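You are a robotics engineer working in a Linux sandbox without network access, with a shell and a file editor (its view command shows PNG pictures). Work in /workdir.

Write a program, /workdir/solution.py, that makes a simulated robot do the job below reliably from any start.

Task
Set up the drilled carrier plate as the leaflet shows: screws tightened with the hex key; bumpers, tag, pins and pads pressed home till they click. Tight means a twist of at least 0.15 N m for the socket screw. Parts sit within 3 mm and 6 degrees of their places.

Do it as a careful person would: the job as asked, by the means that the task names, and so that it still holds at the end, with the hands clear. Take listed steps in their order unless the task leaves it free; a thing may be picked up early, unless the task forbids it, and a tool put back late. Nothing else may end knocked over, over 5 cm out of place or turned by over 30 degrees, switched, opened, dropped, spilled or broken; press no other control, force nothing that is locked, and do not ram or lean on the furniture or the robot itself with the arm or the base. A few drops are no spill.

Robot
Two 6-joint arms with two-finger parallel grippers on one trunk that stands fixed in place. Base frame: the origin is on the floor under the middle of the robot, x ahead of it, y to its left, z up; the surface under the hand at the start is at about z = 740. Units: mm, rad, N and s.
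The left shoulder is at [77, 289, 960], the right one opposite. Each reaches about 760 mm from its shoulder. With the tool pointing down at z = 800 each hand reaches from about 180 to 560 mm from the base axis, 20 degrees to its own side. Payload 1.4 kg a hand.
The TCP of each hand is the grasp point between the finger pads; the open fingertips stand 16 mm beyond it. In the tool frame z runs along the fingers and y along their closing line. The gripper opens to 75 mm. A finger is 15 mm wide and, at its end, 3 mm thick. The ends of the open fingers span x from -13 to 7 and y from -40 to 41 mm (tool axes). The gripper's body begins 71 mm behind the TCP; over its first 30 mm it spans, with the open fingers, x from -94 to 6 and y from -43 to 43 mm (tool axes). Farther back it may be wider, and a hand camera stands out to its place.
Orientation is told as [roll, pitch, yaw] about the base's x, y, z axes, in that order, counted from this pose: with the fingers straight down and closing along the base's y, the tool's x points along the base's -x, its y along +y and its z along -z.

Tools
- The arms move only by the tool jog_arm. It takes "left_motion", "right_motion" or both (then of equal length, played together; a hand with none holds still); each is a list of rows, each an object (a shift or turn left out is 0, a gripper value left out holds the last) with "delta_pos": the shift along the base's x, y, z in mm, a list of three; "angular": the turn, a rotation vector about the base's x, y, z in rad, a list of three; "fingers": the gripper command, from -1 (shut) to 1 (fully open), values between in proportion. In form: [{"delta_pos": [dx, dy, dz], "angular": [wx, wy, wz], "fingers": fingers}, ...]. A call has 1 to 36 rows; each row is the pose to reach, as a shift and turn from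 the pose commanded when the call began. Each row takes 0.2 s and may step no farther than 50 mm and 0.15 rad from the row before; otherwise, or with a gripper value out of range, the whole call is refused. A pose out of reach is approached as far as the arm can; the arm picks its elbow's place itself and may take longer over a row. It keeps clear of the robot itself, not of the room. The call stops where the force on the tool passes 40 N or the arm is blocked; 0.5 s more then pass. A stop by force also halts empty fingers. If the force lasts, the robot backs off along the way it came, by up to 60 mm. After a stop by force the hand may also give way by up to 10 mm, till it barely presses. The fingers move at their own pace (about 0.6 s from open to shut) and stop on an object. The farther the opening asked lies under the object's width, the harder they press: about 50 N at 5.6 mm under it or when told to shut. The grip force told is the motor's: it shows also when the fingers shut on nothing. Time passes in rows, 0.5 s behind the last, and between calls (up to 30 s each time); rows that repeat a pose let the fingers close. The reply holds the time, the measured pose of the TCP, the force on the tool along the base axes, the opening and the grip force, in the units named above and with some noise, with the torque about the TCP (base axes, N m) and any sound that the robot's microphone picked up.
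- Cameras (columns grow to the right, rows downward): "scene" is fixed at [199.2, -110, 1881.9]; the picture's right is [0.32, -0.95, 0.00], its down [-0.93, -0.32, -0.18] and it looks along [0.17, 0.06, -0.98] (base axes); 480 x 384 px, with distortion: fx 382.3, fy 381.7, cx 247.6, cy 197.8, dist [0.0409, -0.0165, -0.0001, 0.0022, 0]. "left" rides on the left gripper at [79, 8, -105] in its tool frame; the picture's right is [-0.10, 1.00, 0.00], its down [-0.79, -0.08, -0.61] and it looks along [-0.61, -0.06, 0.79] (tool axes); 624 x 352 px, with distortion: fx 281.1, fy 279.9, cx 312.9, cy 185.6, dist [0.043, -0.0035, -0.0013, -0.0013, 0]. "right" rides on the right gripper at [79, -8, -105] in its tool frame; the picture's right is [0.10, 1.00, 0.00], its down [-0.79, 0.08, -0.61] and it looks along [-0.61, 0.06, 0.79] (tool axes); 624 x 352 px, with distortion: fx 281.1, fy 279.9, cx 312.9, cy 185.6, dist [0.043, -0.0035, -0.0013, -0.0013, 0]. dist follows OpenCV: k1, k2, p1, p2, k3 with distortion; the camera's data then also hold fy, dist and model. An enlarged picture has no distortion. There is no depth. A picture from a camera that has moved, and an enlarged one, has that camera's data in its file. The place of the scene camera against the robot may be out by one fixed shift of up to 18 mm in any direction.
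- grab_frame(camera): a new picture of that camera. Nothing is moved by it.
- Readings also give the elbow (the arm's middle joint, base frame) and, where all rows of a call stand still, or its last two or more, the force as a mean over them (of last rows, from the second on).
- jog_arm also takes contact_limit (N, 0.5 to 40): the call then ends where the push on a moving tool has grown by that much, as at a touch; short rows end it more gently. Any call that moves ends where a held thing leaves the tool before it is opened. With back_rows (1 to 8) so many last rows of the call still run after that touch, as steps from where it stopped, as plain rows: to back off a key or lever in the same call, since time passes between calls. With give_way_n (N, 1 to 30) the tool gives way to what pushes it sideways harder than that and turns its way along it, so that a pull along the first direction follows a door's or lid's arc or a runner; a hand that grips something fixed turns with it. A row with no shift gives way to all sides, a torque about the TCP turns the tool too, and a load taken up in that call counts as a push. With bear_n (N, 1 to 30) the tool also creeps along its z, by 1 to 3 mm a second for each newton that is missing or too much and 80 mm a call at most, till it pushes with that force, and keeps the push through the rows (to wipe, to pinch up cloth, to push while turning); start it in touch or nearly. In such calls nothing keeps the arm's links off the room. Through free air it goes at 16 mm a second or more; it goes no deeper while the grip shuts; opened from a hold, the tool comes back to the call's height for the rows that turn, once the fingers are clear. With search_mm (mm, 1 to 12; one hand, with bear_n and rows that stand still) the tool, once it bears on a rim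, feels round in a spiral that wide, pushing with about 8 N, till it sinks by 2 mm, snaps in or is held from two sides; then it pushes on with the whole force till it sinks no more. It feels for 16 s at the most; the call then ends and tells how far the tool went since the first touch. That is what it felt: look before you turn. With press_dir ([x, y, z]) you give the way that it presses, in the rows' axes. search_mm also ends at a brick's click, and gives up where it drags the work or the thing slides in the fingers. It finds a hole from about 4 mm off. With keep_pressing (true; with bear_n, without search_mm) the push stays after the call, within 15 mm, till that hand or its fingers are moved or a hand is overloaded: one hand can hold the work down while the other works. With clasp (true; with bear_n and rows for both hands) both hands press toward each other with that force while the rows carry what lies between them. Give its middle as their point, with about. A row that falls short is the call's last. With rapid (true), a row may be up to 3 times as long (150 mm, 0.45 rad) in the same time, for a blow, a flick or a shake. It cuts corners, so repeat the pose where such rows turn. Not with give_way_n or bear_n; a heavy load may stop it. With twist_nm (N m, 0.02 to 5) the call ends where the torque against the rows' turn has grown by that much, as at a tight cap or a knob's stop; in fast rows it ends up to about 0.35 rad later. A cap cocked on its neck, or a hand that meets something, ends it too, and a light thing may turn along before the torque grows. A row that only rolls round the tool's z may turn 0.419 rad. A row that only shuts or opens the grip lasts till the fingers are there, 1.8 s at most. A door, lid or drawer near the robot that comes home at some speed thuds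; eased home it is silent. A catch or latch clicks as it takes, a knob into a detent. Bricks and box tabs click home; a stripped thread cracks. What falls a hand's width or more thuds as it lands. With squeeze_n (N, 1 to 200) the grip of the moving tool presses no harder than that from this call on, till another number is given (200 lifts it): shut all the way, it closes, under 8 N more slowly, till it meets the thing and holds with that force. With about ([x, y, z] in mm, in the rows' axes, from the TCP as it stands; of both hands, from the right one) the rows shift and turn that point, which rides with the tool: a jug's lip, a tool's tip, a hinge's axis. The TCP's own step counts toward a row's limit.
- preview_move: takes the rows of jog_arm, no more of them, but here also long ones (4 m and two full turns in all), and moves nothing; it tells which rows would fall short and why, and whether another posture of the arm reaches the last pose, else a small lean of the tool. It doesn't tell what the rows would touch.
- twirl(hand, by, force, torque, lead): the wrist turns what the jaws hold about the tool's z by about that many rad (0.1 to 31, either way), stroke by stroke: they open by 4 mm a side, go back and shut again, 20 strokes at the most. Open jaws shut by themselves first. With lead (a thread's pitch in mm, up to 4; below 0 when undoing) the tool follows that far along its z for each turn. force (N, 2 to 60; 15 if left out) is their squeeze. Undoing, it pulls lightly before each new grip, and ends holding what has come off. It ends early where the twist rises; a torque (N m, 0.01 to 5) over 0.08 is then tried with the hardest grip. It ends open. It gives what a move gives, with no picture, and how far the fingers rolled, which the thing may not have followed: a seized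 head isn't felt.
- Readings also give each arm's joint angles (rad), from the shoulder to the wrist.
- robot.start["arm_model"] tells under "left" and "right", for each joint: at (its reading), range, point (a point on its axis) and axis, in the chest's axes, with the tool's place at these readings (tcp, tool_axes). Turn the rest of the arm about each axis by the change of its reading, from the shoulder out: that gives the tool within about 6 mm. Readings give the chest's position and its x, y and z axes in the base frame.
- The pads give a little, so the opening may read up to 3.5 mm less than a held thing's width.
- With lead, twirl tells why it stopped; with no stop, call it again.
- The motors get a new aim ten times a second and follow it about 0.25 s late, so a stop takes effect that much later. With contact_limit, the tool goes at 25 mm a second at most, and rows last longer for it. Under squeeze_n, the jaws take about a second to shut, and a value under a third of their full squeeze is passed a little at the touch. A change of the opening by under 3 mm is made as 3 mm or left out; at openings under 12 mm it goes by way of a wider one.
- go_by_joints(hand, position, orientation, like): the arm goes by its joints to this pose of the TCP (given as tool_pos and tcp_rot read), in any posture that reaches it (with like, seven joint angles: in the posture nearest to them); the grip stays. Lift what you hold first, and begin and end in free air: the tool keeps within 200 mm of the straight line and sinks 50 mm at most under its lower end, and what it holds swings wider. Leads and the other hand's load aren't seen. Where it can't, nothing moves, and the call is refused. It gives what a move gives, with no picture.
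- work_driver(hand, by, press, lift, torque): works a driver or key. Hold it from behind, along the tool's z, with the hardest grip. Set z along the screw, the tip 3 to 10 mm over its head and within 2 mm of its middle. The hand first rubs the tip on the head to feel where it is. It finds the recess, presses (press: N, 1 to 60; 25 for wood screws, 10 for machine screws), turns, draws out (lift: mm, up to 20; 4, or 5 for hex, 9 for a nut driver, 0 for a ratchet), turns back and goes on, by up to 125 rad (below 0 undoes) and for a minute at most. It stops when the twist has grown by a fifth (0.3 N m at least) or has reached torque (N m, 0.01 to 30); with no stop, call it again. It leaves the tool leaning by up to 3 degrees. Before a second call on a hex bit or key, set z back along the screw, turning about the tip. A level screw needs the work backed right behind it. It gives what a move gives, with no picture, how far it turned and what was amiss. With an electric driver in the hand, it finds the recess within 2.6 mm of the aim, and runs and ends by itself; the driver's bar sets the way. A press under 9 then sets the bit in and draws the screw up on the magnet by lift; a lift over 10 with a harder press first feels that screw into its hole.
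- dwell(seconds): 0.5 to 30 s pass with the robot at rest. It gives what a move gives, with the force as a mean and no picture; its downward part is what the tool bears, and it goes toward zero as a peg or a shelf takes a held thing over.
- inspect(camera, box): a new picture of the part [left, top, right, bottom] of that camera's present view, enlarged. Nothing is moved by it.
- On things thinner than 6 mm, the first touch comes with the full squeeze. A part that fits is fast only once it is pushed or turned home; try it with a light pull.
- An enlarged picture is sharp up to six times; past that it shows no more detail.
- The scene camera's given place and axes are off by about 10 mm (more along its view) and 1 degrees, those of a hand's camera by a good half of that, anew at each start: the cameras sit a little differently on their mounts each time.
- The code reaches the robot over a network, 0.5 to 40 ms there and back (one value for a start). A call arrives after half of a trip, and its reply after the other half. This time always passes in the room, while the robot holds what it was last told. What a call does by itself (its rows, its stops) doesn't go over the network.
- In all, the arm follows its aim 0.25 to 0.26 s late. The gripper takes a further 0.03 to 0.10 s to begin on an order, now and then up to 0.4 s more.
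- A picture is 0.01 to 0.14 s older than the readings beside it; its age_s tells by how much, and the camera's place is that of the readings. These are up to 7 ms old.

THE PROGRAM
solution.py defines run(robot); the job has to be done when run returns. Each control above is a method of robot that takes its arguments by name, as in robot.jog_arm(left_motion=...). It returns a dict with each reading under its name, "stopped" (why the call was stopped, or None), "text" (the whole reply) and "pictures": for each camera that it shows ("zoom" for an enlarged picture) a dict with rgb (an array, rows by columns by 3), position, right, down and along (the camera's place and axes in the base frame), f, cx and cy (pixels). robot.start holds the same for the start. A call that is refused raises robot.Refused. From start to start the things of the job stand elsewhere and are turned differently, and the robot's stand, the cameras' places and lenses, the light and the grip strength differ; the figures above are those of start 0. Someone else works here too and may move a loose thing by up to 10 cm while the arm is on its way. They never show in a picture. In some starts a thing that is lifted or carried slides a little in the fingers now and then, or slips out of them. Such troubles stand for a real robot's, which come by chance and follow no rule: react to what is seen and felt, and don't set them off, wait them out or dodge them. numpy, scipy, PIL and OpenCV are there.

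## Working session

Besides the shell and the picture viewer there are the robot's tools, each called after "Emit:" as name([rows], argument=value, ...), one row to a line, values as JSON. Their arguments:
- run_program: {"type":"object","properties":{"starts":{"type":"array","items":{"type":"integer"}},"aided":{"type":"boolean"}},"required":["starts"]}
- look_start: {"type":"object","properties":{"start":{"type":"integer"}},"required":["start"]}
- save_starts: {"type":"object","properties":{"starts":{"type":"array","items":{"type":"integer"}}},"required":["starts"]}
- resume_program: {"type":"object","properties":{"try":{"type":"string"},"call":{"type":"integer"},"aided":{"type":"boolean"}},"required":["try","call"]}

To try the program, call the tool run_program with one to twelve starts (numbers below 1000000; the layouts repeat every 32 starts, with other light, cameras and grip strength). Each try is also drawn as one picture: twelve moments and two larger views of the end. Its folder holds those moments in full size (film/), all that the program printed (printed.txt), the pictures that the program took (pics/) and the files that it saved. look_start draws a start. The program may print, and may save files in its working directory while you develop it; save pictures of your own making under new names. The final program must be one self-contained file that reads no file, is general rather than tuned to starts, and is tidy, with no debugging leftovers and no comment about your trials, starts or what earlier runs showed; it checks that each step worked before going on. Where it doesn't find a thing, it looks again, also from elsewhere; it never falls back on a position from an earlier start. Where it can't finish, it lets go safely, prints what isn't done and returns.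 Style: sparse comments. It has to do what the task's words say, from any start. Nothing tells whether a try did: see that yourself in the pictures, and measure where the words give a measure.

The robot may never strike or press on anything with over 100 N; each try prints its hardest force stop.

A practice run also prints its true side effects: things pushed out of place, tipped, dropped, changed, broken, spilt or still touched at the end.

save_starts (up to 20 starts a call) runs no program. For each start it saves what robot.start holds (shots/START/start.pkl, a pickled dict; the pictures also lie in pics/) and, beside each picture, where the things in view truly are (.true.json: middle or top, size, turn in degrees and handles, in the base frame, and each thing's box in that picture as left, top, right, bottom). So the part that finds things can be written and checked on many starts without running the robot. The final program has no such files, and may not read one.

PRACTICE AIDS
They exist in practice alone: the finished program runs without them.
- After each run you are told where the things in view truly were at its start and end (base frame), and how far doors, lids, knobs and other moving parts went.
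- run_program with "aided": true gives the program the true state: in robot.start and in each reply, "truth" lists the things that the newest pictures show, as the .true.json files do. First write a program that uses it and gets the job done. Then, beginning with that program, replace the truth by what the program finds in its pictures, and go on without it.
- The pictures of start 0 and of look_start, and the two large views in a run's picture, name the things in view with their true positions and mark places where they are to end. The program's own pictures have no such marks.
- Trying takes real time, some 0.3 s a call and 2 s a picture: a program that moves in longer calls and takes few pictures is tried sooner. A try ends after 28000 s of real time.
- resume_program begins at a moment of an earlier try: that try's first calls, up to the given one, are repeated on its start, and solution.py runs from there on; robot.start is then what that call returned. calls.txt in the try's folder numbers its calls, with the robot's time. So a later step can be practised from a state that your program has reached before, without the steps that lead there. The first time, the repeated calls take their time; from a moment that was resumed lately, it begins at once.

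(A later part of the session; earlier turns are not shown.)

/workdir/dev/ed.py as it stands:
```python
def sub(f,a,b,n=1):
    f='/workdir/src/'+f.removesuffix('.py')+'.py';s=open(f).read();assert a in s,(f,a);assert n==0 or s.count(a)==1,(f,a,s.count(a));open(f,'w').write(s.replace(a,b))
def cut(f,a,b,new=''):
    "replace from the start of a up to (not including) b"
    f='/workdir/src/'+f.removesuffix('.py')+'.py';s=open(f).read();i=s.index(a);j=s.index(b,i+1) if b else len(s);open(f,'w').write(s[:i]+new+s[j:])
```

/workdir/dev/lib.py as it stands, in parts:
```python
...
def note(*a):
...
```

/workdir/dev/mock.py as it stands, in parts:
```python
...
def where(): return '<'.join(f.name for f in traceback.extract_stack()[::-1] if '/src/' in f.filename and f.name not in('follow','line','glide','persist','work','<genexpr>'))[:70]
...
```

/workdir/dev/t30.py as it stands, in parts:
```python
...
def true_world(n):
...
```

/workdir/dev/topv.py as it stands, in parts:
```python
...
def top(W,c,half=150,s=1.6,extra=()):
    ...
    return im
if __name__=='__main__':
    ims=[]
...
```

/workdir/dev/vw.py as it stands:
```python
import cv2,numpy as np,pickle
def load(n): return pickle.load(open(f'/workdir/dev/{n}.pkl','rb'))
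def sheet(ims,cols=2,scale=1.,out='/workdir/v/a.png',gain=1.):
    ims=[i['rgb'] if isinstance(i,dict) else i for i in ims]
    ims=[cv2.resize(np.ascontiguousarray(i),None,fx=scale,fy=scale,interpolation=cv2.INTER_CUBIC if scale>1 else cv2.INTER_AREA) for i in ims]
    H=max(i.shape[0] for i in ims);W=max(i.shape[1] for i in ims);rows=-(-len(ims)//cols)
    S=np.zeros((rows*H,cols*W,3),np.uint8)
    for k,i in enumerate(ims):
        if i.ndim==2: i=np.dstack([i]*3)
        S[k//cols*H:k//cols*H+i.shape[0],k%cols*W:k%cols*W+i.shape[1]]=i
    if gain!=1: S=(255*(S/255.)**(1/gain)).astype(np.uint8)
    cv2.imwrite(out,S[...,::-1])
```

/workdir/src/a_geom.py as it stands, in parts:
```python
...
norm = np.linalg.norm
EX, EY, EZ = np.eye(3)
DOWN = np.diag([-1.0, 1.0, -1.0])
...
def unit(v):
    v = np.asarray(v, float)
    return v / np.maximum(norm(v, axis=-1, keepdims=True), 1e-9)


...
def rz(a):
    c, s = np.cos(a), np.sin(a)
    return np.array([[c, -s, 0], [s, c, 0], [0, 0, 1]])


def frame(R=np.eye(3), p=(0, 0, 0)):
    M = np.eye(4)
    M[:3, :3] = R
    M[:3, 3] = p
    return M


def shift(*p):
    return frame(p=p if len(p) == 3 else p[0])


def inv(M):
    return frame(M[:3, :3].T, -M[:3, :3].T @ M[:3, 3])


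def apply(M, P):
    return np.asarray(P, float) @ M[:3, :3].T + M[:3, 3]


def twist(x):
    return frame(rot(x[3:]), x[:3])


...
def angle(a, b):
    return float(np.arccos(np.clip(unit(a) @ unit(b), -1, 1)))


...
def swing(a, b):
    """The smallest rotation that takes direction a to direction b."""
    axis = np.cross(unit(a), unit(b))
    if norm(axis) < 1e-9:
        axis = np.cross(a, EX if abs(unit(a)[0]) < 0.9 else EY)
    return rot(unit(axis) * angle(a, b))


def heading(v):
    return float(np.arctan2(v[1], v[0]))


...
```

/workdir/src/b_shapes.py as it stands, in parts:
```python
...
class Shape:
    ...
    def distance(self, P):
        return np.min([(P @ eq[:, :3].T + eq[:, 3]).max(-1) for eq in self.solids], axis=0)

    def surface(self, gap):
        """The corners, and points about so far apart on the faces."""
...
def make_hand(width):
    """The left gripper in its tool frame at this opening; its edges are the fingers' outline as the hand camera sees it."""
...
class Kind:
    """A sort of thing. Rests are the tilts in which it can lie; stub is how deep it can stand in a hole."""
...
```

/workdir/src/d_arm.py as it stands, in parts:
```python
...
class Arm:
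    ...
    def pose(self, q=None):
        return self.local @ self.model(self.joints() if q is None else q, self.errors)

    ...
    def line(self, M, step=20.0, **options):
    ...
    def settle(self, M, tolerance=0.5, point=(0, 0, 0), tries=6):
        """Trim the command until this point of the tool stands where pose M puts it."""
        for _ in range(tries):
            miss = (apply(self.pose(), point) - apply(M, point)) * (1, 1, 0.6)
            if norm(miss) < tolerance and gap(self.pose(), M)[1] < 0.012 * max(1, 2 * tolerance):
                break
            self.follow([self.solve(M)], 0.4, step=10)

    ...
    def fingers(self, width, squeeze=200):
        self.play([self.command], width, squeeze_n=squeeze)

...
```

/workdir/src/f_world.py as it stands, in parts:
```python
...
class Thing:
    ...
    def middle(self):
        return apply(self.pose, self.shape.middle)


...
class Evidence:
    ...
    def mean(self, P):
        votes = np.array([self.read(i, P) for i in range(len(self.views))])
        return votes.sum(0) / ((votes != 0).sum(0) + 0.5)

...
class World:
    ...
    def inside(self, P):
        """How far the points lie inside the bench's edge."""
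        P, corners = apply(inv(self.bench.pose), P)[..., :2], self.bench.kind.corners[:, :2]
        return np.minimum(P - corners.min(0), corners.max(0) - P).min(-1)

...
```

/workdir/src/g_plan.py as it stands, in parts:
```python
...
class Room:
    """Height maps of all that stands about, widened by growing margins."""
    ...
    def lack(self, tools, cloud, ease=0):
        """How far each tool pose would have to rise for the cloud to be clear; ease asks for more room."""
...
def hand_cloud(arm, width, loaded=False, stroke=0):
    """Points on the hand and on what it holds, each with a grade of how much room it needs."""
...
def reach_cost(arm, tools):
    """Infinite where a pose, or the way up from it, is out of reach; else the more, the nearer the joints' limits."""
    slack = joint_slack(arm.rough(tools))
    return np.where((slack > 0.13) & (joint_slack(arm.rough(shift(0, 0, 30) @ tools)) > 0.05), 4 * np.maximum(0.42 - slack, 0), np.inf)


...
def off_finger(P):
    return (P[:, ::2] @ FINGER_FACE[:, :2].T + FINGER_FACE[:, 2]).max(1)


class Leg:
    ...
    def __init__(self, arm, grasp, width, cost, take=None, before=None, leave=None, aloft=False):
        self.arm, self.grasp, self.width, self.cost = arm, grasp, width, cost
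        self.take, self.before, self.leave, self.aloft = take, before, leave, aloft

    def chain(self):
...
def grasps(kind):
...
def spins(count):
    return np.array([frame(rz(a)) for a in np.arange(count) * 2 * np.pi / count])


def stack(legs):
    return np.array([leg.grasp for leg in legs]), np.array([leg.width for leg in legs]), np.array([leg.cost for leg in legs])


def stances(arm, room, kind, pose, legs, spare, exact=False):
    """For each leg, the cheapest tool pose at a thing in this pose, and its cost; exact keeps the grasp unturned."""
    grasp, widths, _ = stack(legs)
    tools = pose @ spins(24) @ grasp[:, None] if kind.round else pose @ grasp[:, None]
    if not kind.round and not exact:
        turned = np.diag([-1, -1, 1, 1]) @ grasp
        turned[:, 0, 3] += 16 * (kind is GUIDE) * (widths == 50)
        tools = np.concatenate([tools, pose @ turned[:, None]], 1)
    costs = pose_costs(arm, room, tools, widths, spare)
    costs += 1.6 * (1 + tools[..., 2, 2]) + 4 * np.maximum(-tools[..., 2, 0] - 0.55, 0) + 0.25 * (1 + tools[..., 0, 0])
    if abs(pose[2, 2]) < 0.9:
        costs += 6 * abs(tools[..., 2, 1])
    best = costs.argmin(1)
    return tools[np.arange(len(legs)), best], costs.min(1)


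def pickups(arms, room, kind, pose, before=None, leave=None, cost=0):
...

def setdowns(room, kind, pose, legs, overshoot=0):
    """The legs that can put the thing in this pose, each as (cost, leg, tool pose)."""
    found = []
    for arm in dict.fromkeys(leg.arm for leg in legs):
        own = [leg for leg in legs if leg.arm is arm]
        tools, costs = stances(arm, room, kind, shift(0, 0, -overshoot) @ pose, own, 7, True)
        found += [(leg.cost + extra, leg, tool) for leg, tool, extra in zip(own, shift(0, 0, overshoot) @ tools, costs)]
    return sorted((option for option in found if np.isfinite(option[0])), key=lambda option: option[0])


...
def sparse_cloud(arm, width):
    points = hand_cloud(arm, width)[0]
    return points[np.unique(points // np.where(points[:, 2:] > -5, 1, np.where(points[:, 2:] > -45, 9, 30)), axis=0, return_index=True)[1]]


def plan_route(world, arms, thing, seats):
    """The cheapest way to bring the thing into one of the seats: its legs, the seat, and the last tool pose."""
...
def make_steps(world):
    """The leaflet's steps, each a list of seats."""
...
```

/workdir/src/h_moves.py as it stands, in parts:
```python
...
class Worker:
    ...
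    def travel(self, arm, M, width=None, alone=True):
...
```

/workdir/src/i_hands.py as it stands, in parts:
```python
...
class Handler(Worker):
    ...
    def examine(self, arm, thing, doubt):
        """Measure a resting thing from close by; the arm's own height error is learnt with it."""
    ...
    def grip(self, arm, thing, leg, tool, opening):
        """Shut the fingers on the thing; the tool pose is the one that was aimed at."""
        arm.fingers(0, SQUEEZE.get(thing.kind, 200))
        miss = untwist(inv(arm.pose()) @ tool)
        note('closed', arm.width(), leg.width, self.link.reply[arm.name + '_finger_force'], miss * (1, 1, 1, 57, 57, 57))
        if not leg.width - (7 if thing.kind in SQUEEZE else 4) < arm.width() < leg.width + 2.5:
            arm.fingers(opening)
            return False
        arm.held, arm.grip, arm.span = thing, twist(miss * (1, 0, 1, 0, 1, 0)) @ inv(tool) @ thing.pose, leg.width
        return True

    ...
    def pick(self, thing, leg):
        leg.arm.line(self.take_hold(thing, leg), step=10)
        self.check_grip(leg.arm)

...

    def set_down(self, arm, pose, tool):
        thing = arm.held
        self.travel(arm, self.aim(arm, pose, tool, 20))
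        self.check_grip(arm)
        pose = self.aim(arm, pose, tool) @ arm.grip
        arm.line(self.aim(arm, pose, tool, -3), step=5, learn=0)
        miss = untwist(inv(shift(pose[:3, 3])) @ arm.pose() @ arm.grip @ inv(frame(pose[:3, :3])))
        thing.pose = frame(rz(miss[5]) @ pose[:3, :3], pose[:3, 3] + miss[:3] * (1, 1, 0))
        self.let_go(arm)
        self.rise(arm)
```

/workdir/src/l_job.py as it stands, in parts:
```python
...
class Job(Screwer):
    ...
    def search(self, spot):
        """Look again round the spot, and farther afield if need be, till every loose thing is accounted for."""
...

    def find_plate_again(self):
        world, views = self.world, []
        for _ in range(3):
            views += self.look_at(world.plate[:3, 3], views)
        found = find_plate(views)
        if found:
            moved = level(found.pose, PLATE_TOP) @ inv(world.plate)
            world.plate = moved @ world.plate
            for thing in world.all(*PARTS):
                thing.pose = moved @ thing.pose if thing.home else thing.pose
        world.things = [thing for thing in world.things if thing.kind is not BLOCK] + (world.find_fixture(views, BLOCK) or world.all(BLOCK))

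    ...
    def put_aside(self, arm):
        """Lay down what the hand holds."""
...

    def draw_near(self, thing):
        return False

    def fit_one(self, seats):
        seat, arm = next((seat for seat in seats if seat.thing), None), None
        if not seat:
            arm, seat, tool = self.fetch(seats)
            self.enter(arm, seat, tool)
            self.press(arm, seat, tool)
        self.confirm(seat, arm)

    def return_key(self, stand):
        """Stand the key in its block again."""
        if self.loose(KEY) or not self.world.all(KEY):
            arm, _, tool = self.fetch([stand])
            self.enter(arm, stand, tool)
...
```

```bash
cd /workdir/dev; export OMP_NUM_THREADS=1 OPENBLAS_NUM_THREADS=1; cat topv.py; cat > t70.py <<'E'
from lib import *
from t30 import true_world
from topv import top
CASES=[(4,SCREW,(261,47)),(6,SCREW,(539,312)),(9,TAG,(305,239)),(10,SCREW,(246,458)),(11,BUMPER,(693,7)),(14,SCREW,(649,473)),(15,PAD,(619,32)),(16,GUIDE,(689,-1)),(16,PAD,(752,-320)),(16,PAD,(759,-139)),(20,GUIDE,(542,-158)),(21,THICK_PIN,(664,15)),(21,SCREW,(517,372)),(26,GUIDE,(767,-223)),(26,THICK_PIN,(619,264)),(30,TAG,(321,203))]
def case(n,kind,at):
    W,arms=true_world(n);t=min(W.all(kind),key=lambda t:norm(t.middle()[:2]-at));steps=make_steps(W)
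    for st in steps:
        if any(s.kind is kind for s in st): break
        for s in st: u=next(u for u in W.all(s.kind) if not u.home);u.pose=s.pose;u.home=True
    return W,arms,t,[s for s in st if s.kind is kind]
if __name__=='__main__':
  ims=[]
  for n,kind,at in CASES:
    W,arms,t,seats=case(n,kind,at)
    room=Room(W,t);legs=pickups(arms,room,kind,t.pose);r=plan_route(W,arms,t,seats)
    m=t.middle();z=t.pose[:3,2]
    near=sorted((round(float(o.shape.distance(apply(inv(o.pose),m[None]))[0])),o.kind.name) for o in W.things+[type('P',(),dict(shape=PLATE,pose=W.plate,kind=Kind('plate','steel',1,PLATE)))] if o is not t)[:2]
    print(n,kind.name,m.round(),'ROUTE' if r else '','axis',z.round(2),'r',[round(norm((m-b)[:2])) for b in BASES.values()],'picks',[(l.arm.name[0],l.width,round(np.degrees(angle(l.take[:3,2],-EZ))),round(float(l.cost),1)) for l in sorted(legs,key=lambda l:l.cost)[:3]],len(legs),near)
    im=top(W,m);cv2.putText(im,f'{n} {kind.name}',(4,14),0,.5,(255,255,0));ims.append(cv2.resize(im,(300,300)))
  cv2.imwrite('../v/a.png',np.vstack([np.hstack(ims[i:i+4]) for i in range(0,16,4)])[...,::-1])
E
python t70.py
```

```text
from lib import *
from t30 import true_world
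from PIL import Image
COL=dict(pale=(235,235,235),blue=(70,110,220),black=(30,30,30),red=(220,40,40),orange=(250,140,30),brass=(220,190,40),steel=(170,180,200),green=(30,170,70))
def top(W,c,half=150,s=1.6,extra=()):
    n=int(2*half*s);im=np.full((n,n,3),200,'u1')
    def poly(P,col,edge=(0,0,0)):
        uv=np.int32(np.c_[(c[1]-P[:,1]+half)*s,(c[0]-P[:,0]+half)*s]*16);h=cv2.convexHull(uv)
        if col: cv2.fillConvexPoly(im,h,col,cv2.LINE_AA,4)
        cv2.polylines(im,[h],True,edge,1,cv2.LINE_AA,4)
    poly(apply(W.bench.pose,W.bench.kind.corners),(190,150,110))
    poly(box(-100,170,-450,450,0,870),(120,120,130))
    items=[(apply(W.plate,h),(150,165,180)) for h in PLATE.hulls]+[(apply(t.pose,h),COL[t.kind.colour]) for t in W.things for h in t.shape.hulls]
    for P,col in sorted(items,key=lambda a:a[0][:,2].max()): poly(P,col,(90,90,90))
    for sh,M,m in extra:
        for h in sh.hulls: poly(apply(M,h*m),None,(255,0,255))
    for b in BASES.values():
        for r in (600,700): cv2.circle(im,(int((c[1]-b[1]+half)*s),int((c[0]-b[0]+half)*s)),int(r*s),(0,200,200),1)
    return im
if __name__=='__main__':
    ims=[]
    for n,c in ((4,(261,48)),(9,(222,275)),(10,(247,458)),(14,(646,470)),(21,(664,15)),(26,(619,263)),(11,(694,8)),(16,(689,-1)),(26,(766,-225)),(30,None),(21,'s'),(16,'p')):
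        W,arms=true_world(n)
        if c is None: c=W.all(TAG)[0].middle()
        elif c=='s': c=max(W.all(SCREW),key=lambda t:t.middle()[2]).middle()
        elif c=='p': c=max(W.all(PAD),key=lambda t:min(norm((t.middle()-b)[:2]) for b in BASES.values())).middle()
        im=top(W,c,120,1.55);cv2.putText(im,f'{n} {np.round(c[:2])}',(5,20),0,.6,(255,0,0),2);ims.append(im)
    Image.fromarray(np.vstack([np.hstack(ims[i:i+4]) for i in (0,4,8)])).save('/workdir/v/a.png')
4 screw [261.  47. 746.]  axis [0.98 0.18 0.12] r [323, 401] picks [] 0 [(56, 'gold post'), (70, 'screw')]
6 screw [539. 312. 743.]  axis [-0.95  0.26  0.16] r [479, 777] picks [] 0 [(38, 'key block'), (56, 'gold post')]
9 tag [305. 239. 750.]  axis [-0.63 -0.25  0.73] r [252, 592] picks [] 0 [(11, 'rack'), (37, 'plate')]
10 screw [246. 458. 745.]  axis [-0.73 -0.67  0.14] r [244, 780] picks [] 0 [(38, 'black post'), (54, 'rack')]
11 bumper [693.   7. 749.]  axis [ 0. -0.  1.] r [698, 704] picks [] 0 [(54, 'plate'), (65, 'leaflet')]
14 screw [649. 473. 743.]  axis [-0.1  -0.98  0.2 ] r [614, 972] picks [] 0 [(70, 'key block'), (103, 'thick pin')]
15 pad [619.  32. 747.]  axis [0. 0. 1.] r [620, 650] picks [] 0 [(35, 'plate'), (51, 'leaflet')]
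16 end guide [689.  -1. 749.]  axis [ 0. -0.  1.] r [697, 696] picks [] 0 [(60, 'leaflet'), (95, 'plate')]
16 pad [ 752. -320.  747.]  axis [ 0. -0.  1.] r [929, 692] picks [] 0 [(167, 'pad'), (187, 'pad')]
16 pad [ 759. -139.  747.]  axis [0. 0. 1.] r [826, 718] picks [] 0 [(46, 'leaflet'), (166, 'plate')]
20 end guide [ 542. -158.  749.] ROUTE axis [ 0. -0.  1.] r [664, 502] picks [('r', 50, 15, 0.3), ('r', 50, 15, 0.3), ('r', 50, 15, 0.3)] 30 [(73, 'tray'), (78, 'end guide')]
21 thick pin [664.  15. 752.]  axis [ 0.49 -0.87  0.  ] r [668, 681] picks [] 0 [(68, 'plate'), (75, 'leaflet')]
21 screw [517. 372. 762.] ROUTE axis [-0.1  -0.47  0.88] r [463, 813] picks [('l', 13, 14, 1.3), ('l', 13, 14, 1.4), ('l', 13, 2, 1.4)] 57 [(2, 'rack'), (44, 'black post')]
26 end guide [ 767. -223.  749.]  axis [ 0. -0.  1.] r [879, 711] picks [] 0 [(57, 'leaflet'), (168, 'bumper')]
26 thick pin [619. 264. 752.]  axis [-0.8  -0.61  0.  ] r [561, 795] picks [] 0 [(51, 'plate'), (57, 'key block')]
30 tag [321. 203. 751.]  axis [ 0.  0. -1.] r [278, 567] picks [('l', 28, 15, 0.7), ('l', 28, 0, 0.7), ('l', 28, 15, 0.8)] 9 [(41, 'plate'), (51, 'thick pin')]
```

View /workdir/v/a.png

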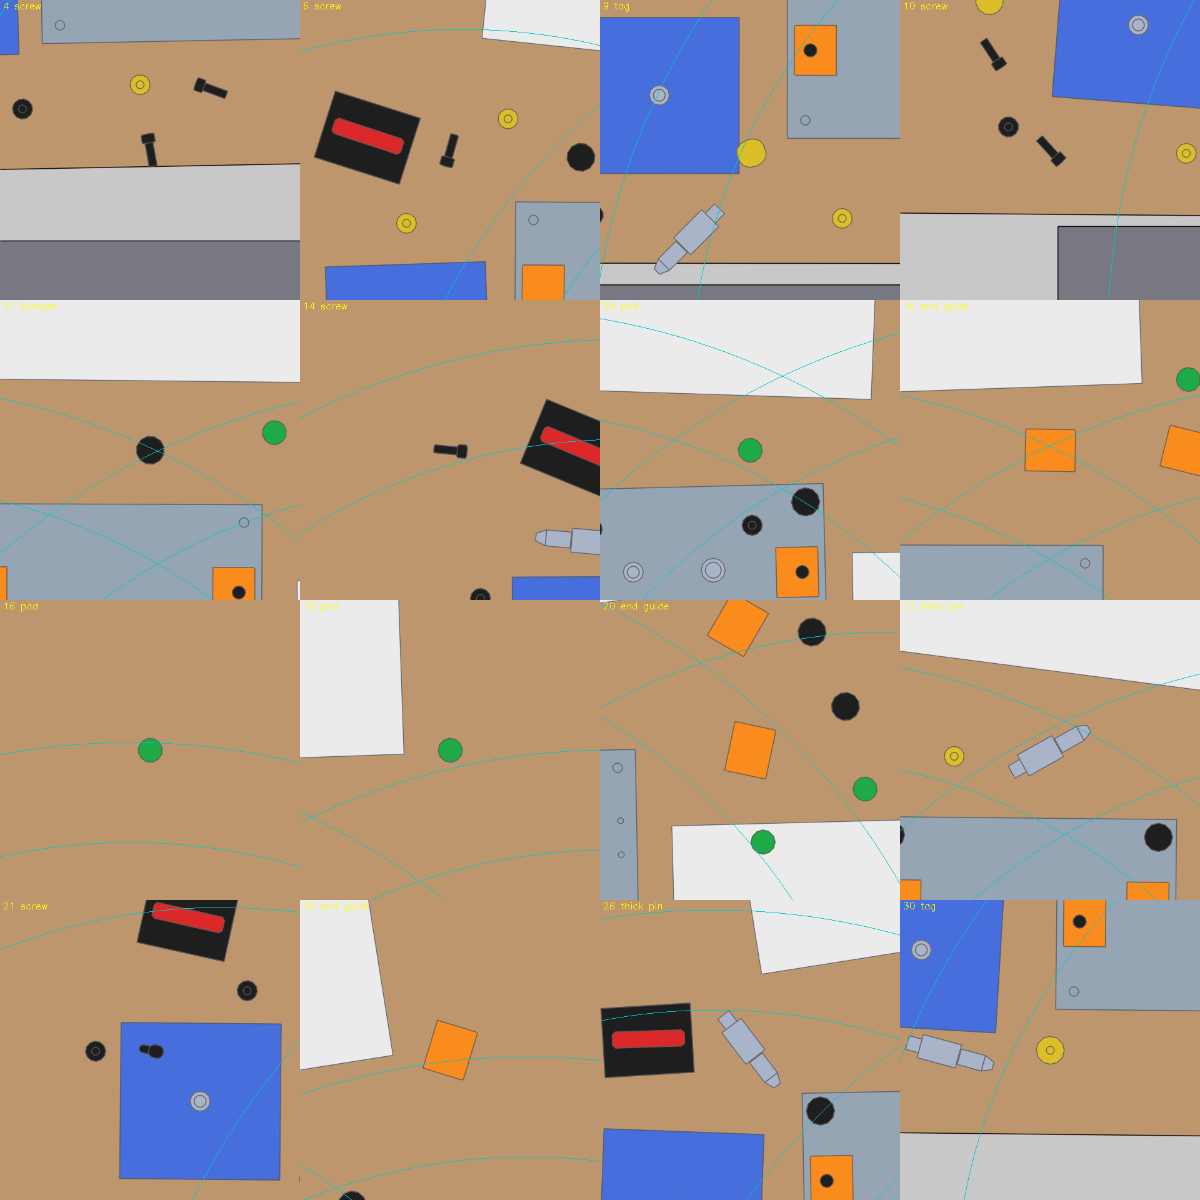

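```bash
cd /workdir/dev; export OMP_NUM_THREADS=1 OPENBLAS_NUM_THREADS=1; cat > t71.py <<'E'
from t70 import *
for n,kind,at in CASES:
    W,arms,t,seats=case(n,kind,at);room=Room(W,t);out=[]
    for arm in arms:
        g,w,_=stack(grasps(kind))
        tools=t.pose@spins(24)@g[:,None] if kind.round else np.concatenate([t.pose@g[:,None],t.pose@(np.diag([-1,-1,1,1])@g)[:,None]],1)
        ok=np.isfinite(reach_cost(arm,tools));best=[]
        for width in np.unique(w):
            m=ok&(w==width)[:,None]
            if not m.any(): continue
            cloud=hand_cloud(arm,min(width+9,75),stroke=9);lack=room.lack(tools[m],cloud);i=lack.argmin();M=tools[m][i]
            l=np.array([room.lack(M[None],(cloud[0][k:k+1],cloud[1][k:k+1]))[0] for k in range(len(cloud[0]))]);p=cloud[0][l.argmax()]
            best.append(f"w{width:.0f} n{m.sum()} lack {lack[i]:.1f} lean {np.degrees(angle(M[:3,2],-EZ)):.0f} ytilt {np.degrees(np.arcsin(M[2,1])):.0f} at {p.round()} z{apply(M,p)[2]:.0f}")
        if best: out.append(arm.name+': '+'; '.join(best))
    print(n,kind.name,t.middle().round(1),' | '.join(out))
E
python t71.py; sed -n '/^def placed/,/^class/p' ../src/f_world.py; sed -n '/def judge/,/def in_rack/p' ../src/f_world.py | head -130
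```

```text
4 screw [260.7  47.4 745.7] left: w8 n433 lack 21.0 lean 7 ytilt -0 at [  90.   -1. -103.] z851; w13 n829 lack 2.0 lean 30 ytilt -30 at [ 6. 14. 16.] z739 | right: w8 n303 lack 21.0 lean 7 ytilt -0 at [  90.    1. -103.] z851; w13 n488 lack 4.4 lean 45 ytilt 45 at [  6. -14.  16.] z737
6 screw [539.3 311.9 743.2] left: w8 n194 lack 4.5 lean 24 ytilt 14 at [  6. -11.  16.] z737; w13 n327 lack 0.5 lean 15 ytilt 14 at [  6. -14.  16.] z741
9 tag [304.6 239.4 750. ] left: w8 n6 lack 49.0 lean 47 ytilt 0 at [-88.  32. -48.] z717; w28 n381 lack 4.9 lean 29 ytilt 29 at [-48. -24. -24.] z778 | right: w8 n1 lack 147.2 lean 80 ytilt 41 at [-95. -44. -78.] z659; w28 n456 lack 2.8 lean 38 ytilt -36 at [ 6. 22. 16.] z738
10 screw [246.2 457.7 745. ] left: w8 n428 lack 3.0 lean 30 ytilt 30 at [  6. -11.  16.] z738; w13 n471 lack 2.2 lean 31 ytilt 30 at [ -6. -14.  16.] z739
11 bumper [693.3   6.9 749. ] left: w28 n110 lack 25.3 lean 55 ytilt 0 at [ 104.   -1. -120.] z745 | right: w28 n85 lack 39.8 lean 60 ytilt 0 at [ 104.    1. -120.] z731
14 screw [648.8 473.1 742.9] left: w8 n198 lack 4.6 lean 28 ytilt -28 at [ 6. 11. 16.] z737; w13 n573 lack 3.1 lean 28 ytilt -28 at [ 6. 14. 16.] z738
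15 pad [618.6  32.  746.8] left: w24 n245 lack 3.4 lean 38 ytilt 0 at [  7. -24. -14.] z767 | right: w24 n190 lack 7.9 lean 50 ytilt 0 at [  7.  24. -14.] z763
16 end guide [688.7  -0.7 749. ] left: w50 n10 lack 82.1 lean 75 ytilt 0 at [ 104.   -1. -120.] z688 | right: w50 n10 lack 82.1 lean 75 ytilt 0 at [ 104.    1. -120.] z688
16 pad [ 752.1 -319.9  746.8] right: w24 n114 lack 0.3 lean 55 ytilt 0 at [ 104.    1. -120.] z742
16 pad [ 759.4 -138.9  746.8] right: w24 n55 lack 14.8 lean 60 ytilt 0 at [ 104.    1. -120.] z728
20 end guide [ 541.6 -157.9  749. ] left: w42 n12 lack -0.5 lean 50 ytilt 0 at [ 6. 28. 16.] z742 | right: w42 n22 lack -0.8 lean 30 ytilt 0 at [  6. -28.  16.] z742; w50 n60 lack -6.5 lean 15 ytilt 0 at [  6. -32.  16.] z748
21 thick pin [664.1  14.9 752. ] left: w24 n213 lack 6.0 lean 41 ytilt 30 at [  6. -20.  16.] z735 | right: w16 n16 lack 6.8 lean 45 ytilt 45 at [  7. -44. -55.] z767; w24 n143 lack 8.8 lean 52 ytilt -45 at [ 6. 20. 16.] z732
21 screw [517.1 371.7 762.2] left: w8 n118 lack 13.8 lean 36 ytilt -24 at [-6. 11. 16.] z748; w13 n827 lack -9.1 lean 2 ytilt 2 at [ -6. -14.  16.] z771
26 end guide [ 766.7 -223.   749. ] right: w42 n3 lack 60.3 lean 75 ytilt 0 at [ 104.    1. -120.] z682
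26 thick pin [619.5 264.3 752. ] left: w16 n31 lack 14.6 lean 52 ytilt 30 at [  90.   15. -103.] z773; w24 n137 lack 5.8 lean 30 ytilt 0 at [-88.  40. -48.] z846
30 tag [320.7 203.4 751. ] left: w8 n65 lack -14.8 lean 0 ytilt 0 at [ 6. 12. 16.] z756; w28 n506 lack -1.8 lean 0 ytilt 0 at [ 6. 22. 16.] z743 | right: w8 n14 lack -13.3 lean 15 ytilt 0 at [ -6. -12.  16.] z755; w28 n172 lack -0.3 lean 15 ytilt 0 at [ -6. -22.  16.] z742
def placed(kind, x):
    """Rotations and origins for rows of x: the middle's place, the yaw and the tilt."""
    R = Rotation.from_euler('ZY', x[:, 3:]).as_matrix()
    return R, x[:, :3] - R @ kind.shape.middle


def pose_of(kind, x):
    R, origin = placed(kind, x[None])
    return frame(R[0], origin[0])


class Guess:
    def judge(self, evidence, guesses):
        """The guess whose edges and colours fit best."""
        top = max([guess.gain for guess in guesses], default=0)
        rivals = sorted((guess for guess in guesses if guess.gain > max(0.62 * top, 0.2 * guess.area)), key=lambda guess: -guess.gain)[:6]
        for guess in rivals:
            usual = guess.x[4] in guess.kind.rests
            found = self.refine(guess.kind, guess.pose, [evidence.views[i] for i in guess.chosen[:4]], 2.5, not usual)
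            guess.pose, guess.edges = found.pose, found.score
            guess.worth = (0.1 + found.score) * np.sqrt(guess.gain) * (1 if guess.x[4] == guess.kind.rests[0] else 0.93 if usual else 0.85)
        return max(rivals, key=lambda guess: guess.worth, default=None)

    def detect(self, views, kinds):
        """Add the things of these kinds, all of one colour, that the views show for sure; returns the doubtful finds."""
        evidence, grid, doubtful = Evidence(self, views, kinds[0].colour, self.things), self.grid(4), []
        grid[..., 2] = self.floor(grid)
        heights = (8, 57) if KEY in kinds else (5, 16)
        heat = cv2.GaussianBlur(np.max([evidence.mean(grid + (0, 0, z)) for z in heights], axis=0).astype(np.float32), (0, 0), 0.7)
        for _ in range(6 * sum(kind.count for kind in kinds) + 4):
            peak, wanted = np.unravel_index(np.argmax(heat), heat.shape), [kind for kind in kinds if kind in self.missing()]
            if heat[peak] < -0.3 or not wanted:
                break
            heat[norm(grid[..., :2] - grid[peak][:2], axis=2) < 22] = -1
            if evidence.mean(grid[peak] + np.outer(heights, EZ)).max() > -0.2:
                best = self.judge(evidence, [guess for kind in wanted for guess in self.guesses(evidence, kind, grid[peak])])
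                if best and best.area > 0.1 * min(len(views), 3) * norm(best.kind.painted.skin[1], axis=1).sum():
                    thing = Thing(best.kind, best.pose, best.gain / best.area, best.edges)
                    if thing.sure and not self.clashes(thing):
                        self.things.append(thing)
                        evidence.explain(thing)
                    else:
                        doubtful.append(thing)
        return doubtful

    def in_rack(self, views, kind):
```

```bash
cd /workdir/dev; sed -n '/^class Thing/,/^def placed/p' ../src/f_world.py | head -30; sed -n '/^class World/,/def judge/p' ../src/f_world.py; grep -n "^def " ../src/a_geom.py; sed -n '/^def make_hand/,/^def /p' ../src/b_shapes.py
```

```text
class Thing:
    def __init__(self, kind, pose, fill=1.0, edges=1.0):
        self.kind, self.pose, self.shape = kind, pose, kind.shape
        self.home, self.fill, self.edges = False, fill, edges
        self.sure = edges > 0.38 and fill > 0.3 and 2 * edges + fill > 1.42

    def middle(self):
        return apply(self.pose, self.shape.middle)


def placed(kind, x):
class World:
    """What is known to stand on the bench."""

    def __init__(self, plate, views):
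        self.plate, self.things, self.ghosts, self.bench = plate, [], [], None
        grid = np.mgrid[100:1100:10, -900:900:10, TABLE:TABLE + 1].transpose(1, 2, 3, 0)[:, :, 0]
        wood = np.uint8(Evidence(self, views, 'wood', []).mean(grid) > 0.2)
        _, labels, stats, _ = cv2.connectedComponentsWithStats(cv2.morphologyEx(wood, cv2.MORPH_OPEN, np.ones((3, 3), np.uint8)))
        top = apply(inv(plate), grid[np.isin(labels, 1 + np.flatnonzero(stats[1:, 4] > 300))])
        low, high = np.percentile(top, (0.2, 99.8), axis=0)
        self.bench = Thing(Kind('bench', 'wood', 1, Shape().add_solid(box(low[0] - 5, high[0] + 5, low[1] - 5, high[1] + 5, -1, 0))),
                           level(plate, TABLE))
        for kind in (LEAFLET, TRAY, RACK, BLOCK):
            self.things += self.find_fixture(views, kind)

    def grid(self, step):
        low, high = self.bench.kind.corners.min(0), self.bench.kind.corners.max(0)
        return apply(self.bench.pose, np.mgrid[low[0]:high[0]:step, low[1]:high[1]:step, 0:1].transpose(1, 2, 3, 0)[:, :, 0])

    def all(self, *kinds):
        return [thing for thing in self.things if thing.kind in kinds]

    def floor(self, P):
        z = np.full(P.shape[:-1], TABLE)
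        for shape, pose, top in [(PLATE, self.plate, PLATE_TOP)] + [(thing.shape, thing.pose, TABLE + thing.kind.height - (thing.kind is TRAY))
                                                                    for thing in self.all(TRAY, RACK, BLOCK)]:
            z[(abs(apply(inv(pose), P)[..., :2]) < shape.hulls[0].max(0)[:2]).all(-1)] = top
        return z

    def inside(self, P):
        """How far the points lie inside the bench's edge."""
        P, corners = apply(inv(self.bench.pose), P)[..., :2], self.bench.kind.corners[:, :2]
        return np.minimum(P - corners.min(0), corners.max(0) - P).min(-1)

    def over_hole(self, kind, point):
        holes = [apply(thing.pose, (x, y, 0)) for thing in self.all(RACK) for x, y, _ in RACK_HOLES]
        return any(norm((hole - point)[:2]) < 18 for hole in (holes if kind is not KEY else [thing.middle() for thing in self.all(BLOCK)]))

    def blind(self, view, colour, known):
        """The pixels that say nothing about a loose thing of this colour."""
        mask = view.outline(view.hand, view.tool, 1.5)
        if self.bench and colour != 'red':
            mask |= ~view.outline(self.bench.shape, self.bench.pose)
        if colour in ('steel', 'pale', 'red', 'wood'):
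            mask |= view.outline(PLATE, self.plate, 4)
        for thing in known:
            if thing.kind in (LEAFLET, KEY) or thing.kind.colour == colour or {thing.kind.colour, colour} == {'black', 'steel'}:
                mask |= view.outline(thing.shape, thing.pose, 6 if thing.kind is LEAFLET else 2.5)
        return mask

    def blockers(self, *without):
        """A function that lists what may hide an edge in a view."""
        solid = [(PLATE, self.plate, -0.3)] + [(thing.shape, thing.pose, -0.3 if thing.kind in (TRAY, RACK, BLOCK) else 0.5)
                                               for thing in self.things if thing not in without]
        return lambda view: own_hand(view) + solid

    def refine(self, kind, pose, views, doubt, free=False):
        """Fit a resting thing's edges to the views; the doubt is that of its place on the floor."""
        middle = apply(pose, kind.shape.middle)
        turn = 1e-3 if kind.round and abs(pose[2, 2]) > 0.999 else 0.1
        sigma = [doubt] * 3 + [0.15] * 3 if free else [doubt, doubt, 0.05, 1e-3, 1e-3, turn]
        return fit(kind.shape, pose, [(view, view.pose) for view in views], sigma, shift(middle), self.blockers(), colour=kind.colour)

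    def find_fixture(self, views, kind):
        evidence, spots = Evidence(self, views, kind.colour, self.things), self.grid(22).reshape(-1, 3)
        z = TABLE + kind.height / 2
        spots = spots[np.argsort(-evidence.mean(spots * (1, 1, 0) + (0, 0, min(z, TABLE + 30))))[:len(spots) // 5]]
        x = np.c_[spots[:, :2], np.tile((z, heading(self.plate[:3, 0]), 0), (len(spots), 1))]
        x = x[np.argmax(evidence.rate(kind, x, range(0, len(views), 2))[0])]
        gain, area, x = evidence.search(kind, x, (15, 15, 0, 0.25, 0), range(len(views)), 8)
        if gain < 0.35 * area or area < 2000:
            return []
        chosen = [views[i] for i in evidence.near(x[:3] * (1, 1, 0) + (-70 * (kind is LEAFLET), 0, TABLE), 8)]
        rough = max((self.refine(kind, pose_of(kind, x) @ shift(back, 0, 0), chosen, 12 if back else 5)
                     for back in ((20, 40, 60) if kind is LEAFLET else (0,))), key=lambda found: found.score)
        return [Thing(kind, self.refine(kind, rough.pose, chosen, 2).pose)]

    def guesses(self, evidence, kind, seed):
        """The ways in which such a thing may rest near the seed, by the colours."""
        chosen, options = evidence.near(seed), []
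        floors = np.unique(self.floor(seed + box(-9, 9, -9, 9, 0, 0)))
        for tilt in kind.rests:
            lift = -((kind.corners - kind.shape.middle) @ ry(tilt)[2]).min()
            for z in floors if tilt or not kind.stub or not self.over_hole(kind, seed) else [floors.max() - kind.stub]:
                turn = 0 if kind.round and np.sin(tilt) < 0.01 else 2
                reach = 6 + 0.3 * kind.height * np.sin(tilt)
                found = evidence.search(kind, np.r_[seed[:2], z + lift, 0, tilt], (reach, reach, 0, turn, 0), chosen, 4, 30 + 50 * turn)
                for flip in np.arange(0, 6, np.pi / (2 if kind is GUIDE else 1))[:4 if turn else 1] if found[0] > 0.05 * found[1] else ():
                    options.append(Guess(kind, chosen, *evidence.search(kind, found[2] + (0, 0, 0, flip, 0), (3, 3, 0, 0.1 * turn, 0), chosen, 4, 30)))
        best = max(options, key=lambda guess: guess.gain, default=None)
        if best and kind.stub > 12 and kind is not KEY and best.gain < 0.7 * best.area:
            options.append(Guess(kind, chosen, *evidence.search(kind, np.r_[best.x[:4], 0.9], (8, 8, 6, 2, 0.5), chosen, 9, 150)))
        return options

    def judge(self, evidence, guesses):
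21:def unit(v):
26:def rot(v):
30:def rotvec(R):
34:def rx(a):
39:def ry(a):
44:def rz(a):
49:def frame(R=np.eye(3), p=(0, 0, 0)):
56:def shift(*p):
60:def inv(M):
64:def apply(M, P):
68:def twist(x):
72:def untwist(M):
76:def angle(a, b):
80:def wrap(a):
84:def swing(a, b):
92:def heading(v):
96:def circle(x, y, r, n):
def make_hand(width):
    """The left gripper in its tool frame at this opening; its edges are the fingers' outline as the hand camera sees it."""
    hand = Shape()
    for side in (1, -1):
        def at(*points):
            return [(x, side * (y + width / 2), z) for x, y, z in points]
        for a, b, gap in (((5.5, 3.35, 13), (6.6, 7.8, -13.75), 1), ((6.6, 7.8, -13.75), (5.1, 20.75, -40), 2),
                          ((5, 1.2, 16.5), (5, 2.2, 16.5), 0.15)):
            hand.add_line(*at(a, b), EX, EX, gap, dark=-side)
        for a, b, gap in (((-6.2, 0, 15), (4.7, 0.15, 16), 1), ((-31, 0.3, -15), (-6.2, 0, 15), 2)):
            hand.add_line(*at(a, b), -side * EY, -side * EY, gap, dark=-side)
        knee = [(7, 0, -14), (7, 8, -14), (-32, 0, -14), (-32, 8, -14)]
        hand.add_solid(at((6, 0, 16), (6, 3, 16), (-6.5, 0, 16), (-6.5, 3, 16), *knee))
        hand.add_solid(at(*knee, (7, 0, -62), (7, 31, -55), (7, 31, -71), (7, 0, -71), (-92, 0, -71), (-92, 31, -71),
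                          (-88, 0, -48), (-88, 24, -48)))
    hand.add_solid(box(-95, 7, -44, 44, -92, -66))
    hand.add_solid(prism(circle(-44, 0, 38, 10), -215, -92))
    hand.add_solid(box(-11, 11, -11, 11, -11, 11) @ ry(-0.657).T + (88.5, 10, -118.5))
    hand.add_solid(np.vstack([box(-10, -10, -5, 5, -131, -121), box(85, 85, 5, 15, -124, -114)]))
    return hand


def make_rack():
```

```bash
cd /workdir/dev; export OMP_NUM_THREADS=1 OPENBLAS_NUM_THREADS=1; python - <<'E'
from ed import *
sub('g_plan','''    tools = pose @ spins(24) @ grasp[:, None] if kind.round else pose @ grasp[:, None]
''','''    if kind.round and abs(pose[2, 2]) < 0.97:
        grasp = np.array([frame(rz(heading(pose[2]) + np.pi / 2 - heading(M[:3, 1]))) @ M for M in grasp])
    tools = pose @ spins(24) @ grasp[:, None] if kind.round else pose @ grasp[:, None]
''')
sub('g_plan','''        self.take, self.before, self.leave, self.aloft = take, before, leave, aloft
''','''        self.take, self.before, self.leave, self.aloft, self.rough = take, before, leave, aloft, False
''')
sub('g_plan','''def setdowns(room''','''def rough_pickup(world, arms, thing):
    """The best of many askew grasps, good enough to carry the thing to a handier spot."""
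    kind, rng, count, options = thing.kind, np.random.default_rng(0), 30000, []
    bare, room, skin = Room(world, thing), Room(world), apply(thing.pose, kind.shape.surface(3))
    lying = kind.round and abs(thing.pose[2, 2]) < 0.97
    yaw, side, lean, depth, along = rng.uniform((-np.pi, -0.3, -0.8, 7, -1), (np.pi, 0.3, 1.05, 13.5, 1), (count, 5)).T
    along = along * {THIN_PIN: 10, THICK_PIN: 10, TAG: 4}.get(kind, 0.4 * kind.height) + {SCREW: 21, TAG: 16.5, THIN_PIN: 38, THICK_PIN: 38}.get(kind, kind.height / 2)
    tools, spots = np.tile(np.eye(4), (count, 1, 1)), apply(thing.pose, np.outer(along, EZ))
    tools[:, :3, :3] = Rotation.from_euler('ZXY', np.c_[yaw, side, -lean]).as_matrix() @ DOWN
    tools[:, :3, 3] = spots - depth[:, None] * tools[:, :3, 2]
    closing = tools[:, :3, 1] @ thing.pose[:3, :3]
    faces = np.stack([closing * (1, 1, 0), closing * (0, 0, kind.height < 60)] if kind.round else [closing * e for e in np.eye(3)], 1)
    faces = faces[np.arange(count), norm(faces, axis=2).argmax(1)]
    skews = np.arccos(np.minimum(norm(faces, axis=1), 1))
    for arm in arms:
        costs = reach_cost(arm, tools) + 3 * skews + 3 * abs(side) + abs(lean) + 0.15 * depth
        chosen = np.flatnonzero(np.isfinite(costs) & (skews < (0.8 if lying or not kind.round else 0.2)) & (tools[:, 2, 3] > TABLE))
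        chosen = chosen[bare.lack(tools[chosen], (sparse_cloud(arm, 20), np.zeros(len(sparse_cloud(arm, 20)), int))) <= 0]
        for i in chosen[np.argsort(costs[chosen])][:400]:
            P = apply(inv(tools[i]), skin)
            width = 2 * abs(P[off_finger(P) < 0, 1]).max(initial=0)
            if 6 < width < 66 and P[:, 2].min() > -55 and max(room.lack(tools[i:i + 1], hand_cloud(arm, min(width + 12, 75)))[0],
                                                              bare.lack(tools[i:i + 1], hand_cloud(arm, width + 9, stroke=12))[0]) <= 0:
                squared = shift(spots[i]) @ frame(swing(thing.pose[:3, :3] @ faces[i], tools[i, :3, 1])) @ shift(-spots[i]) @ thing.pose
                options.append(Leg(arm, inv(squared) @ tools[i], width, costs[i], tools[i]))
                options[-1].rough = True
                break
    return min(options, key=lambda leg: leg.cost, default=None)


def plan_drag(world, arms, thing):
    """How to slide a flat thing, under the shut fingertips, to where it can be gripped: the arm, its pose on the thing, and the shift."""
    kind, room, rng, count, options = thing.kind, Room(world, thing), np.random.default_rng(0), 3000, []
    corners = apply(thing.pose, kind.corners)
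    outline = np.float32(np.c_[corners[:, :2], np.full(len(corners), corners[:, 2].min() + 4)])
    top, floor = np.r_[thing.middle()[:2], corners[:, 2].max()], world.floor(thing.middle()[None])
    for bearing in np.arange(16) * np.pi / 8:
        for length in (40, 65, 95, 130, 170):
            move = rz(bearing) @ EX * length
            way = np.array([shift(s * move) for s in np.linspace(0.15, 1.1, 12)])
            if (room.lack(way, (outline, np.zeros(len(outline), int))).max() > 0 or world.floor(top + move[None]) != floor
                    or world.inside(top + move) < 40):
                break
            if min(norm((top + move - arm.base)[:2]) for arm in arms) < 665:
                costs = [leg.cost for leg in pickups(arms, room, kind, shift(0.8 * move) @ thing.pose)]
                options += [(min(costs) + length / 40, move)] if costs else []
    for _, move in sorted(options, key=lambda option: option[0])[:6]:
        found = []
        for arm in arms:
            turn, lean, roll = rng.uniform((-0.5, 0.2, -1.9), (0.5, 1.05, 1.9), (count, 3)).T
            R = Rotation.from_euler('ZYZ', np.c_[heading(top - arm.base) + turn, -lean, roll]).as_matrix() @ DOWN
            tips = box(-6.5, 6, -3, 3, 16, 16) @ R.transpose(0, 2, 1)
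            tools = np.tile(np.eye(4), (count, 1, 1))
            tools[:, :3, :3], tools[:, :3, 3] = R, top - 4 * unit(move) - np.c_[tips.mean(1)[:, :2], tips[..., 2].min(1)]
            costs = 2 * lean + np.maximum(reach_cost(arm, tools), reach_cost(arm, shift(move) @ tools))
            for s in np.linspace(0, 1, 8):
                good = np.isfinite(costs)
                costs[good] += np.where(room.lack(shift(s * move - 3 * EZ) @ tools[good], hand_cloud(arm, 0)) > 0, np.inf, 0)
            found.append((costs.min(), arm, tools[costs.argmin()], move))
        best = min(found, key=lambda option: option[0])
        if np.isfinite(best[0]):
            return best[1:]


def setdowns(room''')
sub('f_world','''            guess.pose, guess.edges = found.pose, found.score
''','''            sunk = 0 if usual else TABLE - apply(found.pose, guess.kind.corners)[:, 2].min()
            guess.pose, guess.edges = shift(0, 0, max(sunk, 0)) @ found.pose, found.score
''')
sub('i_hands','''        if not leg.width - (7 if thing.kind in SQUEEZE else 4) < arm.width() < leg.width + 2.5:
            arm.fingers(opening)
            return False
        arm.held, arm.grip, arm.span = thing, twist(miss * (1, 0, 1, 0, 1, 0)) @ inv(tool) @ thing.pose, leg.width
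''','''        least, most = (4, leg.width + 6) if leg.rough else (leg.width - (7 if thing.kind in SQUEEZE else 4), leg.width + 2.5)
        if not least < arm.width() < most:
            arm.fingers(opening)
            return False
        arm.held, arm.span = thing, arm.width() + 2 if leg.rough else leg.width
        arm.grip = twist(miss * (1, 0, 1, 0, 1, 0)) @ (inv(leg.grasp) if leg.rough else inv(tool) @ thing.pose)
''')
sub('i_hands','''    def set_down(self''','''    def drag(self, thing, arm, tool, move):
        """Press the shut fingertips on the thing and slide it."""
        start = thing.middle()
        self.travel(arm, shift(0, 0, 20) @ tool, 30)
        self.examine(arm, thing, 3.0)
        tool = shift(thing.middle() - start) @ tool
        arm.line(shift(0, 0, 5) @ tool, step=8, width=0)
        arm.settle(shift(0, 0, 5) @ tool, 1.0, (0, 0, 16), 4)
        arm.line(tool, step=5, learn=0, press=4)
        note('drag', thing.kind.name, arm.name, move, np.degrees(angle(tool[:3, 2], -EZ)), (arm.pose() - tool)[:3, 3])
        arm.line(shift(move) @ tool, step=8, learn=0, press=4)
        note('dragged', (arm.pose() - tool)[:3, 3])
        thing.pose = shift((arm.pose() - tool)[:3, 3] * (1, 1, 0)) @ thing.pose
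        arm.line(shift(0, 0, 25) @ arm.pose(), step=10, learn=0)

    def set_down(self''')
cut('l_job','    def draw_near','    def fit_one','''    def draw_near(self, thing):
        """Move a thing that cannot be taken properly where it lies to a handier spot."""
        leg = rough_pickup(self.world, self.arms, thing)
        slide = not leg and thing.kind.height < 25 and abs(thing.pose[2, 2]) > 0.97 and plan_drag(self.world, self.arms, thing)
        if leg:
            note('=====', 'rough', thing.kind.name, [(leg.arm.name, False, round(leg.width), round(np.degrees(angle(leg.take[:3, 2], -EZ))))], 'lean', 0, 99 + leg.cost, 't', self.link.reply['t'])
            self.pick(thing, leg)
            self.put_aside(leg.arm)
        elif slide:
            self.drag(thing, *slide)
        if leg or slide:
            self.find_again(thing)
        return bool(leg or slide)

''')
sub('l_job','''    def find_plate_again''','''    def find_again(self, thing):
        if all(arm.held is not thing for arm in self.arms):
            self.world.things.remove(thing)
            self.search(thing.middle())

    def find_plate_again''')
E
grep -n "def swing" -A7 ../src/a_geom.py; grep -n "def heading" -A2 ../src/a_geom.py; cat > t72.py <<'E'
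from t70 import *
ims=[]
for n,kind,at in CASES:
    W,arms,t,seats=case(n,kind,at);t.pose=shift(0,0,max(0,TABLE-apply(t.pose,kind.corners)[:,2].min()))@t.pose
    t0=time.time();r=plan_route(W,arms,t,seats);t1=time.time();leg=rough_pickup(W,arms,t);t2=time.time();extra=[];msg=''
    if leg:
        msg=f"rough {leg.arm.name} w{leg.width:.0f} cost {leg.cost:.1f} lean {np.degrees(angle(leg.take[:3,2],-EZ)):.0f} ytilt {np.degrees(np.arcsin(leg.take[2,1])):.0f} skew {np.degrees(gap(leg.take@inv(leg.grasp),t.pose)[1]):.0f}";extra=[(make_hand(leg.width+12),leg.take,leg.arm.mirror)]
    elif kind.height<25:
        d=plan_drag(W,arms,t)
        if d: msg=f"drag {d[0].name} {d[2].round()} lean {np.degrees(angle(d[1][:3,2],-EZ)):.0f} ytilt {np.degrees(np.arcsin(d[1][2,1])):.0f}";extra=[(make_hand(0),d[1],d[0].mirror)]
    print(n,kind.name,'ROUTE' if r else '',msg,f'{t1-t0:.1f} {t2-t1:.1f} {time.time()-t2:.1f}',flush=True)
    im=top(W,t.middle(),extra=extra);cv2.putText(im,f'{n} {kind.name}',(4,14),0,.5,(255,255,0));ims.append(cv2.resize(im,(300,300),interpolation=cv2.INTER_AREA))
cv2.imwrite('../v/a.png',np.vstack([np.hstack(ims[i:i+4]) for i in range(0,16,4)])[...,::-1])
E
python t72.py
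```

```text
84:def swing(a, b):
85-    """The smallest rotation that takes direction a to direction b."""
86-    axis = np.cross(unit(a), unit(b))
87-    if norm(axis) < 1e-9:
88-        axis = np.cross(a, EX if abs(unit(a)[0]) < 0.9 else EY)
89-    return rot(unit(axis) * angle(a, b))
90-
91-
92:def heading(v):
93-    return float(np.arctan2(v[1], v[0]))
94-
4 screw  rough right w14 cost 2.2 lean 7 ytilt -0 skew 4 1.0 0.8 0.0
6 screw ROUTE rough left w14 cost 2.4 lean 9 ytilt 8 skew 3 2.2 0.5 0.0
9 tag  rough left w30 cost 3.0 lean 2 ytilt 2 skew 35 0.5 0.9 0.0
10 screw  rough left w52 cost 2.4 lean 3 ytilt -2 skew 9 0.9 0.8 0.0
11 bumper  drag left [-25.  60.   0.] lean 49 ytilt -48 0.8 0.4 0.3
14 screw ROUTE rough left w57 cost 3.0 lean 44 ytilt -0 skew 11 2.3 0.7 0.0
15 pad  drag left [ 0. 65.  0.] lean 27 ytilt -26 0.8 0.8 1.2
16 end guide  rough right w59 cost 4.6 lean 55 ytilt -2 skew 25 0.4 0.8 0.0
16 pad  rough right w24 cost 3.0 lean 54 ytilt -0 skew 0 0.9 0.7 0.0
16 pad  drag right [-65.   0.   0.] lean 57 ytilt -56 0.8 0.7 1.0
20 end guide ROUTE rough right w42 cost 1.6 lean 12 ytilt 0 skew 2 0.2 0.9 0.0
21 thick pin  rough left w31 cost 4.0 lean 44 ytilt 3 skew 20 0.6 0.8 0.0
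21 screw ROUTE rough left w13 cost 1.3 lean 2 ytilt -1 skew 3 0.2 0.4 0.0
26 end guide  rough right w50 cost 5.1 lean 55 ytilt 1 skew 24 0.3 0.8 0.0
26 thick pin  rough left w24 cost 2.5 lean 33 ytilt 5 skew 0 0.4 0.7 0.0
30 tag  rough left w28 cost 1.4 lean 2 ytilt 0 skew 0 2.1 1.0 0.0
```

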